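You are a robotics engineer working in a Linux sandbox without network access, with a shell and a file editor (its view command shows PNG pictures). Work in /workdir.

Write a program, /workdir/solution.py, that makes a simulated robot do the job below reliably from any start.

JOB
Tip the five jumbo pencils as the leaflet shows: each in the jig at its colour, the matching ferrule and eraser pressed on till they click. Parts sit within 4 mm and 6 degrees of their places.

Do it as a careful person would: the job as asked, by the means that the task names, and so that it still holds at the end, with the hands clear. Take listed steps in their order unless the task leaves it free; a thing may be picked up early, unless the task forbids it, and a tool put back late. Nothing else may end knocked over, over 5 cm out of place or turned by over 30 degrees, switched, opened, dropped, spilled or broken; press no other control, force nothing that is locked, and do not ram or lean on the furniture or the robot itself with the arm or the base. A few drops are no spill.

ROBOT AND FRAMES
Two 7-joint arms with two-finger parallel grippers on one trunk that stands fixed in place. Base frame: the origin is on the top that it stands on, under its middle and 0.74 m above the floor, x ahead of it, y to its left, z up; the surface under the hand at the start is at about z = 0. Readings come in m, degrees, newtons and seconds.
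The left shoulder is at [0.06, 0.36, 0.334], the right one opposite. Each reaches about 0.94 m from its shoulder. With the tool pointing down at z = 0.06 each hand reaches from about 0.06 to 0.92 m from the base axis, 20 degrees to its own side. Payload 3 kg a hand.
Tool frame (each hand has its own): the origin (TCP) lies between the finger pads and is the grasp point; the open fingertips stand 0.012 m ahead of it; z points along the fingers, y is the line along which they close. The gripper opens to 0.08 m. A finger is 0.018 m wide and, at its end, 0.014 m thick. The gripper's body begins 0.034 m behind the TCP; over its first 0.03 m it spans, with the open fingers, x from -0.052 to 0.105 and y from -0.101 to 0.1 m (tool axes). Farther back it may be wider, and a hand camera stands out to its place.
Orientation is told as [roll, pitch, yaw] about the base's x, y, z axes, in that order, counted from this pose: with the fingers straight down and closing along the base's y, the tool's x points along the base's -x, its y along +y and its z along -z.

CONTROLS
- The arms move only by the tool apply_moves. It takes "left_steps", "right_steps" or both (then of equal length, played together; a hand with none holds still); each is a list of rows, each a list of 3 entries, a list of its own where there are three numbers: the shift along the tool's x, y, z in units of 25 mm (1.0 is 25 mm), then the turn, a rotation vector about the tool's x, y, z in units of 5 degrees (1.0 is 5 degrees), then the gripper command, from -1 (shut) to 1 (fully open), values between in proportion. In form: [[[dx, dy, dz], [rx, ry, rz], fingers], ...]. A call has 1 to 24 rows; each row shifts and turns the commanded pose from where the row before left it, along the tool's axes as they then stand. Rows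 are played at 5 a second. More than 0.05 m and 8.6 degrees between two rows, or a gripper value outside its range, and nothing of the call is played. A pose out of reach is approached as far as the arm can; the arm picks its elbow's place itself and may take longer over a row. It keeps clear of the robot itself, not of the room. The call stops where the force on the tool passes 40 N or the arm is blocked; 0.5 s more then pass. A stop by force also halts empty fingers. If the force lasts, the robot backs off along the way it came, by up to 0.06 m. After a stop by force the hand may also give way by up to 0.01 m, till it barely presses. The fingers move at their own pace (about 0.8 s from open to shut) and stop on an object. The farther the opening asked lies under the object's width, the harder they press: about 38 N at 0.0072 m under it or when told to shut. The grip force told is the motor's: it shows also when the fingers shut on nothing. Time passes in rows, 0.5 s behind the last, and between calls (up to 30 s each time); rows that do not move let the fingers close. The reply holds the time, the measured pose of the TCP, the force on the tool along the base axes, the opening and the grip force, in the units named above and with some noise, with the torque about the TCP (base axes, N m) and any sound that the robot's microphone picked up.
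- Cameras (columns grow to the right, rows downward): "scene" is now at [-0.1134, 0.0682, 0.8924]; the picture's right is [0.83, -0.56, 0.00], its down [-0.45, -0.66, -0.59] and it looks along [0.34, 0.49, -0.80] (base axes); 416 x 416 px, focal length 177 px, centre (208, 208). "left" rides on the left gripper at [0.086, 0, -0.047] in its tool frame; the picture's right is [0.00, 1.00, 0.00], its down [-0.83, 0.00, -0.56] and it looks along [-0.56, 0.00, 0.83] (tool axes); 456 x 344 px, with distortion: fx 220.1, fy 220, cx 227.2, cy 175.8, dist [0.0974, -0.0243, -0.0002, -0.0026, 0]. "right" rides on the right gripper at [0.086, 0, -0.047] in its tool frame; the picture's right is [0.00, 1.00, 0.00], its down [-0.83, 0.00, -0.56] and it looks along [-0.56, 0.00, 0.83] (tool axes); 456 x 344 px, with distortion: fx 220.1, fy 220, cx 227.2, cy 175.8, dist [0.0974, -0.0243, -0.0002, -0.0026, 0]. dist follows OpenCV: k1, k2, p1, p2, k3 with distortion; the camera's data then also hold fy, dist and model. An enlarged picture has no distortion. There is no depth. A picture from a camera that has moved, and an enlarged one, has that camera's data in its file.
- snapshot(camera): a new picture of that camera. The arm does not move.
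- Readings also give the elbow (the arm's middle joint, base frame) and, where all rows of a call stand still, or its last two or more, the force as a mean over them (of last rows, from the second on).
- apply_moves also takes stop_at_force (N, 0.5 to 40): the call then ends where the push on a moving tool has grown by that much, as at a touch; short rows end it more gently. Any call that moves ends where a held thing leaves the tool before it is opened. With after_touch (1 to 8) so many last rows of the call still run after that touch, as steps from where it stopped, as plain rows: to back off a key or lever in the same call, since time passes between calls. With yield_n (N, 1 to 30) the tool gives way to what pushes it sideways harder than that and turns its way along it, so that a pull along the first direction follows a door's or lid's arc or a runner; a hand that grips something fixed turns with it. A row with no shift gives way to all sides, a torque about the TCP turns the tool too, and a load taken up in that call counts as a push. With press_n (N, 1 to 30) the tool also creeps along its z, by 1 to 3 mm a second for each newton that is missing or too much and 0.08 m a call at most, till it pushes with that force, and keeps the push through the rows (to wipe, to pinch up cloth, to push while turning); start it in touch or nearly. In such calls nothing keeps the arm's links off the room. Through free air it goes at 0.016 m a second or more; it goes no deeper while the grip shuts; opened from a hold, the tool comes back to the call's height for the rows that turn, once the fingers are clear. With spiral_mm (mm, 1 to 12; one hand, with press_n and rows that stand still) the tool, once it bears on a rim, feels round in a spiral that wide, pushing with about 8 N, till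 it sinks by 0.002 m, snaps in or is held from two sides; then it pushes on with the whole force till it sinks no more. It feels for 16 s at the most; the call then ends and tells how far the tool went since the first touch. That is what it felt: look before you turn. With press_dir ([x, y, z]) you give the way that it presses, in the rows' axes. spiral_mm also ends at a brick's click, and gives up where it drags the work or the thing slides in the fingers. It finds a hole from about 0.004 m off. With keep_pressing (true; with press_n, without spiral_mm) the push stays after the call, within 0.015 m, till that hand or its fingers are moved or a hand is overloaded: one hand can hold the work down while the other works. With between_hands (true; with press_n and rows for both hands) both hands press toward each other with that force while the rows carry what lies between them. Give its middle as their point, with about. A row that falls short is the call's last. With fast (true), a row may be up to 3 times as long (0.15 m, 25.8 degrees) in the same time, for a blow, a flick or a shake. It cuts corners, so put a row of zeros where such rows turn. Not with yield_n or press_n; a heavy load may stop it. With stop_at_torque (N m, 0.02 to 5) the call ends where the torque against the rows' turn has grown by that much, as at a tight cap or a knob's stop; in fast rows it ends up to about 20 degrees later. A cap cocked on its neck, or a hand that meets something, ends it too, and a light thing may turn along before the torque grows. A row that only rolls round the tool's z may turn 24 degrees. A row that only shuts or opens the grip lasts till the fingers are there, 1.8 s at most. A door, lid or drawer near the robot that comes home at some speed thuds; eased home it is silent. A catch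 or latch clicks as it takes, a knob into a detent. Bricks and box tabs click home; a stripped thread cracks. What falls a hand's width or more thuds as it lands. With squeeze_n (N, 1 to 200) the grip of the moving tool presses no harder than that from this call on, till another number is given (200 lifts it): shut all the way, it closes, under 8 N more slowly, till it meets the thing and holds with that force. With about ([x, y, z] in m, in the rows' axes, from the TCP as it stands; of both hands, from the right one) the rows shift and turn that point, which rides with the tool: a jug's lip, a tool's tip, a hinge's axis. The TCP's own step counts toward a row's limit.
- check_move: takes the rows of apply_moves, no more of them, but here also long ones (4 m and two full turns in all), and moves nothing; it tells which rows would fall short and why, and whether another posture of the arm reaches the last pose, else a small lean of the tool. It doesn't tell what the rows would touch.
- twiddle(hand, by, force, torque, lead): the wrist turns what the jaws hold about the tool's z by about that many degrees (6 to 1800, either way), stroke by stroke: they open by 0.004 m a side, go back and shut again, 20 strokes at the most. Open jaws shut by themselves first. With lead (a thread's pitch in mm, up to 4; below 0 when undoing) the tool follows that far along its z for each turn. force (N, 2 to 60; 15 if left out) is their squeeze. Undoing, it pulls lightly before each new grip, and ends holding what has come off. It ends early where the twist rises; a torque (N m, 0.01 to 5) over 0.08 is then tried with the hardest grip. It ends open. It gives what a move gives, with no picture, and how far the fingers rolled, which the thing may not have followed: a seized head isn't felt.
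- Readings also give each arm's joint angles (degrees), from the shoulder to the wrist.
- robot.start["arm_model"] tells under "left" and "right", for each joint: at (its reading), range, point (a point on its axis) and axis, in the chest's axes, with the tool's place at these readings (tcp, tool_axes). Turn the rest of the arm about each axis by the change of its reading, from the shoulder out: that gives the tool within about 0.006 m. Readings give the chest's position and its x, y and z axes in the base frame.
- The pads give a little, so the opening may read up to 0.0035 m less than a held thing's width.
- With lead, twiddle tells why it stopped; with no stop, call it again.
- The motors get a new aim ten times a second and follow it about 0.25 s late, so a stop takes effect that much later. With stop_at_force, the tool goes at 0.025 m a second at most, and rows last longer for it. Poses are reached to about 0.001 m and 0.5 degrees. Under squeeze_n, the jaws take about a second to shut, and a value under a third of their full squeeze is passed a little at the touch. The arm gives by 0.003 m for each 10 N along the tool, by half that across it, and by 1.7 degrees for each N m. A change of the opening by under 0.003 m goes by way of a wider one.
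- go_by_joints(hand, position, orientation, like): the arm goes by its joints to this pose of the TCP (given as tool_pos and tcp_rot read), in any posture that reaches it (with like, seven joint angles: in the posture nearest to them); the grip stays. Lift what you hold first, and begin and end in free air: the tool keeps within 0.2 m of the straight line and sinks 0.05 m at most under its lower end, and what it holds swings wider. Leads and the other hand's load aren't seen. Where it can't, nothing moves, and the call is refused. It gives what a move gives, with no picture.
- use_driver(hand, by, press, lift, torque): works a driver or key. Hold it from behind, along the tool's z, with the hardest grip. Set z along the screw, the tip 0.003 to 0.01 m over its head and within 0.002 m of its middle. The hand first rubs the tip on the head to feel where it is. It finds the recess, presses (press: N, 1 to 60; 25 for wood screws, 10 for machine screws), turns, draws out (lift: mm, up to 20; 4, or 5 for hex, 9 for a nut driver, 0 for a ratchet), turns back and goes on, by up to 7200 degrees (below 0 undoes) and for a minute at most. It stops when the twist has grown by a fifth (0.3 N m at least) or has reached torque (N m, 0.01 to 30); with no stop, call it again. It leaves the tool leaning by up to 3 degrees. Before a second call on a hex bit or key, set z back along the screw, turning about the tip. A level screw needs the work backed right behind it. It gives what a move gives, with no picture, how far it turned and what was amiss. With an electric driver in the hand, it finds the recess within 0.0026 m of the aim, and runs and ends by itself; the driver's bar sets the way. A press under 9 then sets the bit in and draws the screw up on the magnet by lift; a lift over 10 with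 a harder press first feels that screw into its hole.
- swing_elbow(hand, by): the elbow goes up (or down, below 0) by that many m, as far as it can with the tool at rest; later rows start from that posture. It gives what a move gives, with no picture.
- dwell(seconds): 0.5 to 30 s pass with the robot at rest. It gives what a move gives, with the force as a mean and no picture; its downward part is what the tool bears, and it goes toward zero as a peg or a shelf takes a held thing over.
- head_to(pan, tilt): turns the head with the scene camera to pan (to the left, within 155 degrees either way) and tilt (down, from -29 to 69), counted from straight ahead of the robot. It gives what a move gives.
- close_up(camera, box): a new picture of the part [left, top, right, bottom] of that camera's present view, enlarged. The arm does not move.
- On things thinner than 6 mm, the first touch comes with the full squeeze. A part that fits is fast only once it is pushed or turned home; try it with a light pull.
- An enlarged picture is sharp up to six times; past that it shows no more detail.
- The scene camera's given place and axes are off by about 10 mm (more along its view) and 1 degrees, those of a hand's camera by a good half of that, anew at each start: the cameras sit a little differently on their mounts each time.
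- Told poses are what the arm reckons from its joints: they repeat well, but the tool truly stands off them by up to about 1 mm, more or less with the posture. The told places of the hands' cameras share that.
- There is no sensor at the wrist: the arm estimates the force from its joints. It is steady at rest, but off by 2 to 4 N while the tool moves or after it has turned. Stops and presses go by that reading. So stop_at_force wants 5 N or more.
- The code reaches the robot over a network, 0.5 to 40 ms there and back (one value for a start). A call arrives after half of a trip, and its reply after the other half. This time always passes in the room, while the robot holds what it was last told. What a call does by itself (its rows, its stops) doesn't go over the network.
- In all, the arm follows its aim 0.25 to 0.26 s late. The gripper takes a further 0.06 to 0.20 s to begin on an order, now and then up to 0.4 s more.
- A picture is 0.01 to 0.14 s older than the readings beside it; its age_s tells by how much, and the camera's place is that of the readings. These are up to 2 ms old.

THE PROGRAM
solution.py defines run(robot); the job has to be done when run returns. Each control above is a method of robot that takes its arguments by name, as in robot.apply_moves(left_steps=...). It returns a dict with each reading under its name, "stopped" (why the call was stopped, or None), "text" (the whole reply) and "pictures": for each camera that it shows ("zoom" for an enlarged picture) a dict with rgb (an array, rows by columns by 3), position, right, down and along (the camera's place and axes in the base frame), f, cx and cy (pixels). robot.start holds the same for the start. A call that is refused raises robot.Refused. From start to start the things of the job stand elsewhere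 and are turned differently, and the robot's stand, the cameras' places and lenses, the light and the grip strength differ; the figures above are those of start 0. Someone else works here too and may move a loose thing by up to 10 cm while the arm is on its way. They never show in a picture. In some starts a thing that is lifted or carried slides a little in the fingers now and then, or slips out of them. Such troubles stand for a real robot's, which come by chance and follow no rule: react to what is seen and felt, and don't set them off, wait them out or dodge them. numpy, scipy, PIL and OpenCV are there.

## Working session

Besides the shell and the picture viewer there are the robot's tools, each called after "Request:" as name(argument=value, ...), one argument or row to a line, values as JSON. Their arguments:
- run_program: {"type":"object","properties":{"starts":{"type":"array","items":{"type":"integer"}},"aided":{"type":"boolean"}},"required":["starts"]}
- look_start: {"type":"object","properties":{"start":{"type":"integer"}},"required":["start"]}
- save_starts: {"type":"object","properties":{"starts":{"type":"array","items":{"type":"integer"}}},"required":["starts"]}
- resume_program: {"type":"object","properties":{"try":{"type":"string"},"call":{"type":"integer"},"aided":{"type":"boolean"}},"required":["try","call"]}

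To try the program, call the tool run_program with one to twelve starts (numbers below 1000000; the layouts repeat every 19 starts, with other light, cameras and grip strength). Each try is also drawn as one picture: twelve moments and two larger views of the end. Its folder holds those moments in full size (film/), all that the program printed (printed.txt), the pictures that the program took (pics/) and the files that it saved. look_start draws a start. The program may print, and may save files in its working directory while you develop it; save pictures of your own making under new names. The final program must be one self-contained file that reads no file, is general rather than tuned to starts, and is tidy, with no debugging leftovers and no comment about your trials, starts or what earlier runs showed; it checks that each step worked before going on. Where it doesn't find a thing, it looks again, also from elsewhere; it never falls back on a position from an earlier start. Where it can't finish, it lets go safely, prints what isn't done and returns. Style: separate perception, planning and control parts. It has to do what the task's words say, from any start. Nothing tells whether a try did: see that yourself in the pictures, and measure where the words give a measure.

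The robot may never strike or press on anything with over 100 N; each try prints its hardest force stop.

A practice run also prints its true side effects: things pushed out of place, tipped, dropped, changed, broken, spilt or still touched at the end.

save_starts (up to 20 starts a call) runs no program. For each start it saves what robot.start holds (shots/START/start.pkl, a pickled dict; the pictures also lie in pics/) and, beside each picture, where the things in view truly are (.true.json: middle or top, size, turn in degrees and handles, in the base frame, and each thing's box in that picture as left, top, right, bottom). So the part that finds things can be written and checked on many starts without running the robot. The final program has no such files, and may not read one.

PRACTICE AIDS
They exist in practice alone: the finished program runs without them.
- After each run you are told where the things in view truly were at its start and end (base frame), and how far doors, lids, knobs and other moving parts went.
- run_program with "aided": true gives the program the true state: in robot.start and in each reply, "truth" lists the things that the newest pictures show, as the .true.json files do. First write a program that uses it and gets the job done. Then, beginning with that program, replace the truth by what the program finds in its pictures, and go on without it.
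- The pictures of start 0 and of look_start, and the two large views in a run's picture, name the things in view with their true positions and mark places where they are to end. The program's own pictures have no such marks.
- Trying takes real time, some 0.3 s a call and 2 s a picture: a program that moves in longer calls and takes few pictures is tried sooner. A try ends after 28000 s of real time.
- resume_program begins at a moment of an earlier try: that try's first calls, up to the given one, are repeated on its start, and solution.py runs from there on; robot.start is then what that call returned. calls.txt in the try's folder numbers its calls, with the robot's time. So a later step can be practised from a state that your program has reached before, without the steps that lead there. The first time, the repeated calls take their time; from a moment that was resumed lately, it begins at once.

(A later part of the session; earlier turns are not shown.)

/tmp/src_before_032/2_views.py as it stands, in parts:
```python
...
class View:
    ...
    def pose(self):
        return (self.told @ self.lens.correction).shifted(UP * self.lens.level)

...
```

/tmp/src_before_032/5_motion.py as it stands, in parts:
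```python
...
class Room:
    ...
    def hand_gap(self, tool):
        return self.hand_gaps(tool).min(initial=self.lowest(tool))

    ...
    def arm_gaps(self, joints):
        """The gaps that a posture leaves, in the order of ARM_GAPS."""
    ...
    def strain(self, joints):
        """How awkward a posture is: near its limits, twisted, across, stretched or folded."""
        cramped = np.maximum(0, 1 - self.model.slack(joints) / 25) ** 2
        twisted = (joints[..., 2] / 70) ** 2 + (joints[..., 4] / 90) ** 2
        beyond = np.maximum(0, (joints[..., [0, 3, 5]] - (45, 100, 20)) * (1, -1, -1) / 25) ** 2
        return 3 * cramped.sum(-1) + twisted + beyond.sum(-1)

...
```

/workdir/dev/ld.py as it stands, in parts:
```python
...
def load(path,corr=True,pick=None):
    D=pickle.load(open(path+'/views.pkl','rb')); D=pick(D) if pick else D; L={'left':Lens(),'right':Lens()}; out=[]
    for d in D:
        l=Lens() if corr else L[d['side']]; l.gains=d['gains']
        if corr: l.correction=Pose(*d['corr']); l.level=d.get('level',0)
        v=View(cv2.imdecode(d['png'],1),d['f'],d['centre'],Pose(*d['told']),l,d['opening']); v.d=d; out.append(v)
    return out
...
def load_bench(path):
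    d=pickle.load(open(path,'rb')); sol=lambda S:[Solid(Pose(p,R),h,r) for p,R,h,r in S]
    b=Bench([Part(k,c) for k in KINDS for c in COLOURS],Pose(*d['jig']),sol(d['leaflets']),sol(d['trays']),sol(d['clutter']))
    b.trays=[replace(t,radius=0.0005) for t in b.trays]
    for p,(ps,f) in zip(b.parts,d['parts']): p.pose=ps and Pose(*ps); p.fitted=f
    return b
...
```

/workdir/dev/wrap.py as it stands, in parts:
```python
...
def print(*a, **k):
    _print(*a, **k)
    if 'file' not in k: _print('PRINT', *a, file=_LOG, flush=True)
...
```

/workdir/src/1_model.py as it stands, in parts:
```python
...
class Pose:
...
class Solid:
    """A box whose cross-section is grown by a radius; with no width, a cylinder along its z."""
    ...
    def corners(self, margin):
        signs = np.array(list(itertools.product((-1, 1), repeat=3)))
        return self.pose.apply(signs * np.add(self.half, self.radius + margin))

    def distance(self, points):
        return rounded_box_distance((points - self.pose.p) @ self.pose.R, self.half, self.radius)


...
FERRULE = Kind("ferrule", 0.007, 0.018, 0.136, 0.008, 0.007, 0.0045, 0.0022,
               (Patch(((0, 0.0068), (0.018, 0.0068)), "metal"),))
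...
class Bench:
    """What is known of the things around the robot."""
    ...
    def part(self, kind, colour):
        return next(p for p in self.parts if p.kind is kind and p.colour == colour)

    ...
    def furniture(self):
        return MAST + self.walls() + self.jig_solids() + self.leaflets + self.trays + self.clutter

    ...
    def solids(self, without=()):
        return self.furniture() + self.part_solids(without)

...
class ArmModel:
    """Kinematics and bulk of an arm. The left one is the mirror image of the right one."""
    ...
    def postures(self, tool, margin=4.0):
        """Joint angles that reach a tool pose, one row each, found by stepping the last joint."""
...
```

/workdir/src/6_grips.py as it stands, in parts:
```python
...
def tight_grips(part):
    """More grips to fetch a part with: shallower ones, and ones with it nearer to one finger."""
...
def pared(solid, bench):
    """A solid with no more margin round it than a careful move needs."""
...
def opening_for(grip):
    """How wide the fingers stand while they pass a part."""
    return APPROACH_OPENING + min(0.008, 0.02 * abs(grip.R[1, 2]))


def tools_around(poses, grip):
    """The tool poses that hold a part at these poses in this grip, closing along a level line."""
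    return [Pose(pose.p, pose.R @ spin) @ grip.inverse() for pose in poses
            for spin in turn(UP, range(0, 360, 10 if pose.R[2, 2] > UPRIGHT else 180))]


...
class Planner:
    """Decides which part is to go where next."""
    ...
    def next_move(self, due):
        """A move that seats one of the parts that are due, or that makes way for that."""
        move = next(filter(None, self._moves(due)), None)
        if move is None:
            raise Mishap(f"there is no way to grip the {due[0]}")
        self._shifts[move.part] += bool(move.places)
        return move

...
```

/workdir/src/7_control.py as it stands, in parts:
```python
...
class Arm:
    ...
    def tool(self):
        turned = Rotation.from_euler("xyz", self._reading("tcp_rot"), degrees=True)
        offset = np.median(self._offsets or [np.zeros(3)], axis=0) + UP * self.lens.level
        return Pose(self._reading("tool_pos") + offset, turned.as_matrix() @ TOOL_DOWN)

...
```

```bash
cd /workdir && cat > dev/t40.py <<'EOF'
exec(open('dev/ld.py').read())
st=pickle.load(open(glob.glob('shots/*/start.pkl')[0],'rb'))
M={s:ArmModel(st['arm_model'][s],st['chest position']) for s in('left','right')}
b=load_bench('/tmp/109_9.pkl')
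p=b.part(FERRULE,'green'); print(p.middle,p.axis)
for s in b.furniture():
    d=s.distance(p.middle)
    if d<0.15: print(round(float(d),3),s.pose.p.round(3),np.round(s.half,3),s.radius,'leaf' if s in b.leaflets else 'clut' if s in b.clutter else '')
for wx in (1.71,1.73,1.75,1.8):
    def walls(self,wx=wx):
        across=self.jig.p[1]
        return [Solid(Pose(m),(1,1,2)) for m in (X*wx,X*-1.3,Y*(1+max(0.7,across+0.55)),Y*(-1+min(-0.7,across-0.7)))]
    Bench.walls=walls
    P=Planner(b,M)
    try:
        m=P.next_move([p]); print(wx,m.side,m.cost,m.descent.tool.p,m.descent.tool.R.round(2))
    except Mishap as e: print(wx,e)
EOF
python dev/t40.py; ls runs/039_start109 runs/039_start109/film; ls runs/039_start109/pics | wc -l
```

```text
[ 0.67235961 -0.39922762  0.007     ] [ 0.2224508   0.97470693 -0.02149518]
0.038 [1.71 0.   0.  ] [1 1 2] 0.0 
0.126 [ 0.59  -0.623  0.132] [0.002 0.214 0.161] 0.006 leaf
0.027 [ 0.686 -0.623  0.132] [0.002 0.214 0.142] 0.006 leaf
1.71 there is no way to grip the green ferrule
1.73 there is no way to grip the green ferrule
1.75 there is no way to grip the green ferrule
1.8 there is no way to grip the green ferrule
runs/039_start109:
calls.txt
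film
film.png
pics
printed.txt
solution.py

runs/039_start109/film:
00_0s.png
01_46s.png
02_82s.png
03_134s.png
04_217s.png
05_347s.png
06_485s.png
07_710s.png
08_847s.png
09_1067s.png
10_1266s.png
11_1492s.png
2166
```

View /workdir/start0/pics/000_right.png

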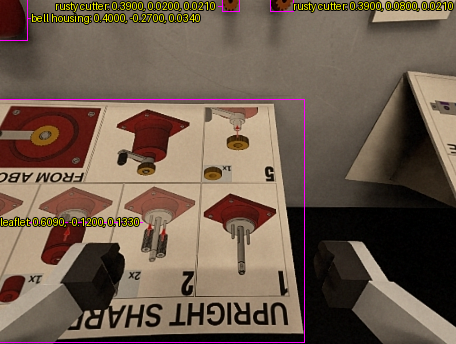

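View /workdir/runs/039_start109/film.png

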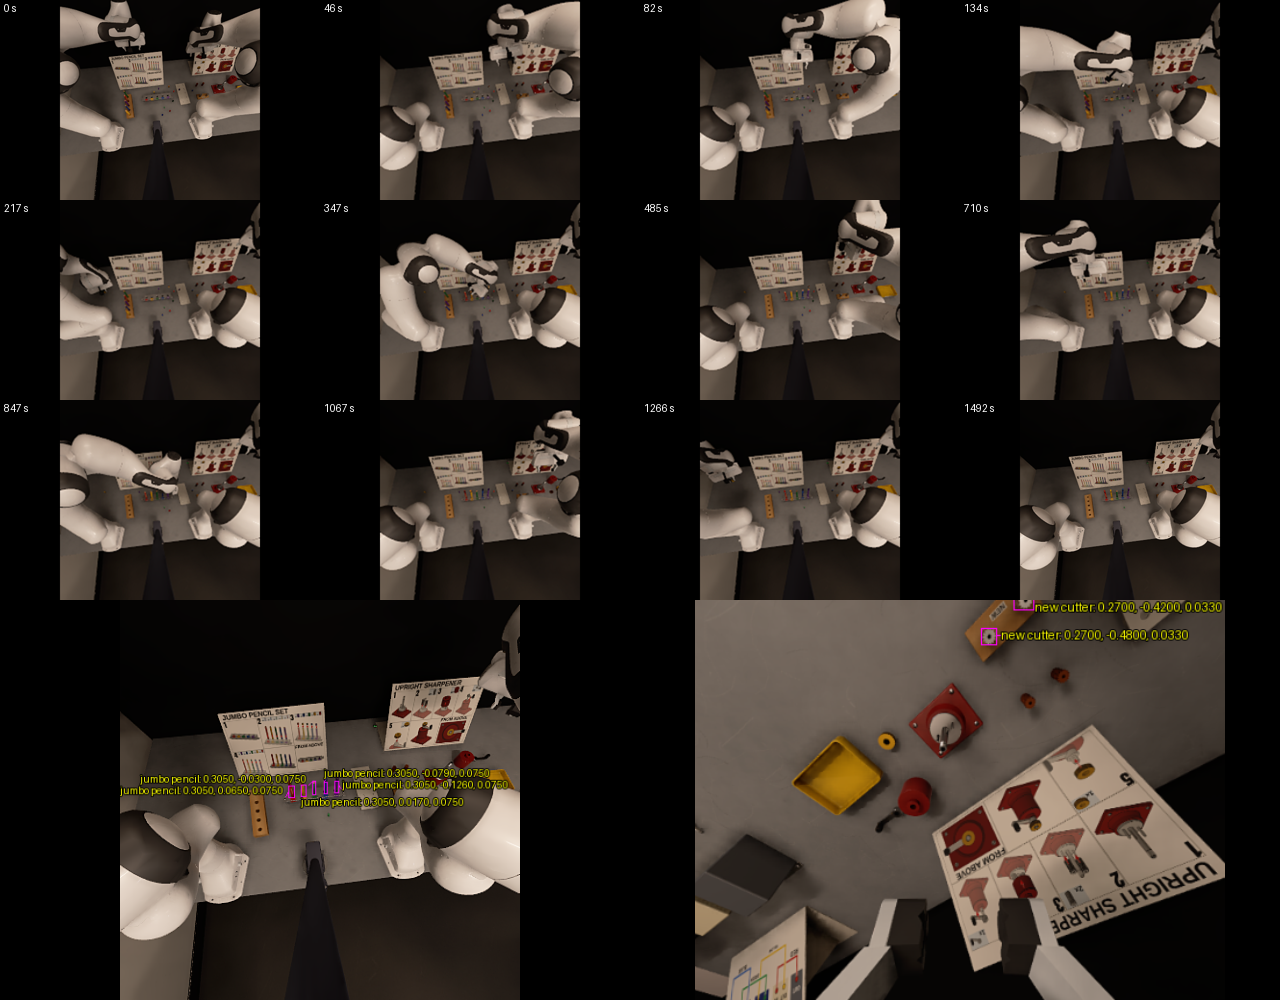

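```bash
cd /workdir && cat > dev/t41.py <<'EOF'
exec(open('dev/ld.py').read())
st=pickle.load(open(glob.glob('shots/*/start.pkl')[0],'rb'))
M={s:ArmModel(st['arm_model'][s],st['chest position']) for s in('left','right')}
b=load_bench('/tmp/109_9.pkl')
p=b.part(FERRULE,'green'); print(p.middle,p.axis)
for s in b.leaflets: print(s.corners(-0.006).round(3)[::2].tolist())
for wx in (1.71,1.8):
    def walls(self,wx=wx):
        across=self.jig.p[1]
        return [Solid(Pose(m),(1,1,2)) for m in (X*wx,X*-1.3,Y*(1+max(0.7,across+0.55)),Y*(-1+min(-0.7,across-0.7)))]
    Bench.walls=walls
    P=Planner(b,M); solids=b.solids([p]); slim=[pared(s,b) for s in solids]
    res=[]
    for g in tight_grips(p):
        room=P.room('right',slim,opening_for(g))
        for t in tools_around(p.poses,g):
            res.append((room.hand_gap(t),t,room,g))
    res.sort(key=lambda r:-r[0])
    print(wx,len(res))
    for gap,t,room,g in res[:12]:
        q=room.model.postures(t,6.0)
        print(round(gap,4),t.R[:,2].round(2),t.R[:,1].round(2),len(q),[room.arm_gaps(j).round(3) for j in q[np.argsort(room.strain(q))[:1]]], max([room.arm_gaps(j)[0] for j in q],default=None))
EOF
python dev/t41.py
```

```text
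[ 0.67235961 -0.39922762  0.007     ] [ 0.2224508   0.97470693 -0.02149518]
[[0.434, -0.109, -0.006], [0.427, 0.319, -0.006], [0.437, -0.109, -0.008], [0.43, 0.319, -0.008]]
[[0.628, 0.322, -0.008], [0.636, -0.106, -0.008], [0.624, 0.322, -0.008], [0.632, -0.106, -0.008]]
[[0.508, -0.837, -0.006], [0.508, -0.409, -0.006], [0.512, -0.837, -0.008], [0.512, -0.409, -0.008]]
[[0.71, -0.409, -0.008], [0.71, -0.837, -0.008], [0.706, -0.409, -0.008], [0.706, -0.837, -0.008]]
1.71 8496
-0.0059 [ 0.67 -0.04 -0.74] [-0.05 -1.    0.01] 96 [array([-0.029,  0.068,  0.304,  0.56 ])] -0.029279252669020747
-0.006 [ 0.67 -0.04 -0.74] [-0.05 -1.    0.01] 97 [array([-0.036,  0.069,  0.307,  0.559])] -0.036387244908752656
-0.0061 [ 0.67 -0.04 -0.74] [-0.05 -1.    0.01] 98 [array([-0.033,  0.069,  0.304,  0.559])] -0.03277454626794356
-0.0061 [ 0.67 -0.04 -0.74] [-0.05 -1.    0.01] 96 [array([-0.029,  0.069,  0.306,  0.559])] -0.02939632806980412
-0.0062 [ 0.67 -0.04 -0.74] [-0.05 -1.    0.01] 98 [array([-0.033,  0.069,  0.306,  0.559])] -0.03289178648927836
-0.0063 [ 0.67 -0.04 -0.74] [-0.05 -1.    0.01] 96 [array([-0.036,  0.069,  0.303,  0.562])] -0.03626778196092921
-0.0063 [ 0.61 -0.27 -0.74] [-0.39 -0.92  0.01] 83 [array([-0.007,  0.07 ,  0.347,  0.511])] 0.0019454840299157894
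-0.0065 [ 0.65 -0.16 -0.74] [-0.22 -0.97  0.01] 86 [array([-0.014,  0.07 ,  0.319,  0.533])] -0.012598598281303205
-0.0065 [ 0.44 -0.11 -0.89] [ 0.22  0.97 -0.01] 134 [array([-0.035,  0.074,  0.327,  0.525])] -0.023142339799134784
-0.0065 [ 0.42 -0.19 -0.89] [ 0.39  0.92 -0.01] 102 [array([-0.038,  0.072,  0.33 ,  0.522])] -0.012197874940283945
-0.0065 [ 0.65 -0.16 -0.74] [-0.22 -0.97  0.01] 86 [array([-0.018,  0.07 ,  0.323,  0.532])] -0.01348806845460488
-0.0066 [ 0.61 -0.27 -0.74] [-0.39 -0.92  0.01] 80 [array([-0.009,  0.07 ,  0.347,  0.512])] -0.0017243494667736822
1.8 8496
0.0033 [-0.01 -0.22 -0.98] [-1.    0.05  0.  ] 43 [array([-0.016,  0.068,  0.398,  0.491])] 0.0024577477836688136
0.0033 [-0.1  -0.45 -0.89] [-0.97  0.22  0.  ] 41 [array([-0.032,  0.064,  0.414,  0.48 ])] 0.029472717929119013
0.003 [-0.1  -0.45 -0.89] [-0.97  0.22  0.  ] 43 [array([-0.035,  0.064,  0.412,  0.481])] 0.026414735322236885
0.0025 [-0.1  -0.45 -0.89] [-0.97  0.22  0.  ] 43 [array([-0.034,  0.064,  0.417,  0.481])] 0.028318935193288867
0.0016 [-0.1  -0.45 -0.89] [-0.97  0.22  0.  ] 45 [array([-0.037,  0.064,  0.416,  0.482])] 0.025548514124941947
0.0015 [-0.1  -0.45 -0.89] [-0.97  0.22  0.  ] 43 [array([-0.036,  0.064,  0.412,  0.481])] 0.025515347047690387
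0.0015 [-0.1  -0.45 -0.89] [-0.97  0.22  0.  ] 43 [array([-0.035,  0.064,  0.417,  0.482])] 0.027177545802642138
0.0015 [-0.1  -0.45 -0.89] [-0.97  0.22  0.  ] 41 [array([-0.033,  0.064,  0.414,  0.48 ])] 0.02940903589302446
0.0015 [-0.1  -0.45 -0.89] [-0.97  0.22  0.  ] 45 [array([-0.039,  0.064,  0.415,  0.483])] 0.024404682275047877
0.0014 [-0.01 -0.22 -0.98] [-1.    0.05  0.  ] 43 [array([-0.017,  0.068,  0.398,  0.492])] 0.0021051488904686513
0.0012 [-0.15 -0.66 -0.74] [-0.97  0.22  0.  ] 40 [array([0.012, 0.059, 0.424, 0.461])] 0.032972059337083796
0.001 [-0.02 -0.46 -0.89] [-1.    0.05  0.  ] 47 [array([-0.029,  0.068,  0.394,  0.467])] 0.022468863053857327
```

Request:
run_program(
  starts=[116,117,118],
)

```text
start 116: the program ran to its end; ended at 1035 s after 908 calls; force stops 0; side effects: none; picture: runs/040_start116/film.png
truly, at the start (base frame, m): jumbo pencil middle [0.309, 0.202, 0.077], turned -120.0 degrees; jumbo pencil middle [0.2, 0.265, 0.077], turned -95.0 degrees; jumbo pencil middle [0.345, 0.181, 0.077], turned -70.0 degrees; jumbo pencil middle [0.236, 0.244, 0.077], turned -45.0 degrees; jumbo pencil middle [0.273, 0.223, 0.077], turned -20.0 degrees; leaflet middle [0.541, 0.096, 0.133], turned -94.0 degrees; jumbo pencil block middle [0.273, 0.223, 0.016], turned -120.0 degrees
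truly, at the end (base frame, m): 
All five pencils stand in the jig with their ferrules and erasers clicked on.

start 117: the program ran to its end; ended at 888 s after 841 calls; force stops 0; side effects: none; picture: runs/040_start117/film.png
truly, at the start (base frame, m): jumbo pencil middle [0.351, 0.281, 0.077], turned -89.0 degrees; jumbo pencil middle [0.225, 0.278, 0.077], turned -64.0 degrees; jumbo pencil middle [0.393, 0.282, 0.077], turned -39.0 degrees; jumbo pencil middle [0.267, 0.279, 0.077], turned -14.0 degrees; jumbo pencil middle [0.309, 0.28, 0.077], turned 11.0 degrees; ferrule middle [0.593, -0.122, 0.009], turned 50.0 degrees; leaflet middle [0.569, 0.16, 0.133], turned -97.0 degrees; jumbo pencil block middle [0.309, 0.28, 0.016], turned -89.0 degrees; leaflet middle [0.609, -0.52, 0.133], turned -90.0 degrees
truly, at the end (base frame, m): jumbo pencil middle [0.305, 0.118, 0.075], turned -54.0 degrees; bell housing middle [0.4, -0.67, 0.034], turned -90.0 degrees
All five pencils stand in the jig with their ferrules and erasers clicked on.

start 118: the program ran to its end; ended at 935 s after 854 calls; force stops 0; side effects: none; picture: runs/040_start118/film.png
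truly, at the start (base frame, m): jumbo pencil middle [0.232, 0.19, 0.077], turned -55.0 degrees; jumbo pencil middle [0.128, 0.118, 0.077], turned -30.0 degrees; jumbo pencil middle [0.266, 0.213, 0.077], turned -5.0 degrees; jumbo pencil middle [0.162, 0.142, 0.077], turned 20.0 degrees; jumbo pencil middle [0.197, 0.166, 0.077], turned 45.0 degrees; eraser plug middle [0.479, -0.368, 0.011], turned -145.0 degrees; ferrule middle [0.347, -0.283, 0.017], turned -90.0 degrees; leaflet middle [0.526, -0.023, 0.133], turned -89.0 degrees; rusty cutter middle [0.39, -0.47, 0.021], turned -90.0 degrees; rusty cutter middle [0.39, -0.53, 0.021], turned -90.0 degrees; leaflet middle [0.609, -0.67, 0.133], turned -90.0 degrees; cutter board middle [0.27, -0.5, 0.012], turned -90.0 degrees; tip board middle [0.305, -0.305, 0.006], turned -90.0 degrees; bell housing middle [0.4, -0.82, 0.034], turned -90.0 degrees
truly, at the end (base frame, m): jumbo pencil middle [0.305, 0.017, 0.075], turned -20.0 degrees; jumbo pencil middle [0.305, -0.032, 0.075], turned -10.0 degrees; jumbo pencil middle [0.305, -0.08, 0.075], turned 100.0 degrees; jumbo pencil middle [0.305, -0.128, 0.075], turned 170.0 degrees; jumbo pencil middle [0.305, -0.176, 0.075], turned 168.0 degrees; new cutter middle [0.27, -0.53, 0.033], turned -90.0 degrees; new cutter middle [0.27, -0.47, 0.033], turned -90.0 degrees; rusty cutter middle [0.39, -0.53, 0.021], turned -90.0 degrees
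All five pencils stand in the jig with their ferrules and erasers clicked on.
```

```bash
cd /workdir && for s in 116 117 118; do echo "== $s"; cat runs/040_start$s/printed.txt; done; rm -f pics/m.png; python dev/fin.py runs/040_start*; ls -la pics/m.png; cmp solution.py runs/040_start116/solution.py && echo same
```

```text
== 116
All five pencils stand in the jig with their ferrules and erasers clicked on.
== 117
All five pencils stand in the jig with their ferrules and erasers clicked on.
== 118
All five pencils stand in the jig with their ferrules and erasers clicked on.
-rw-r--r-- 1 agent agent 301343 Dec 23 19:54 pics/m.png
same
```

View /workdir/pics/m.png

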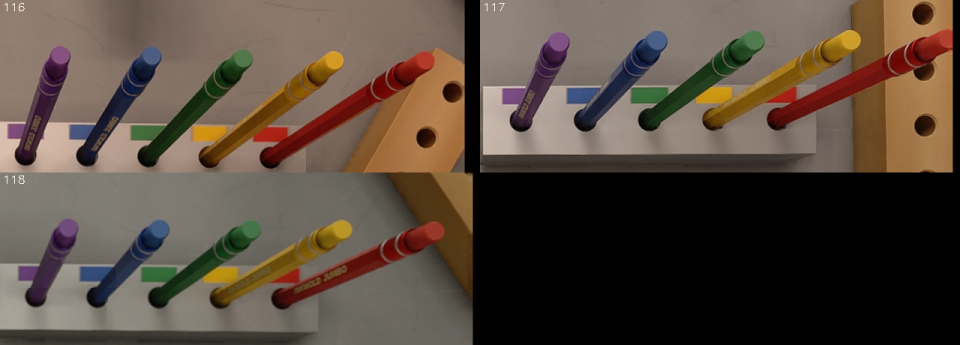

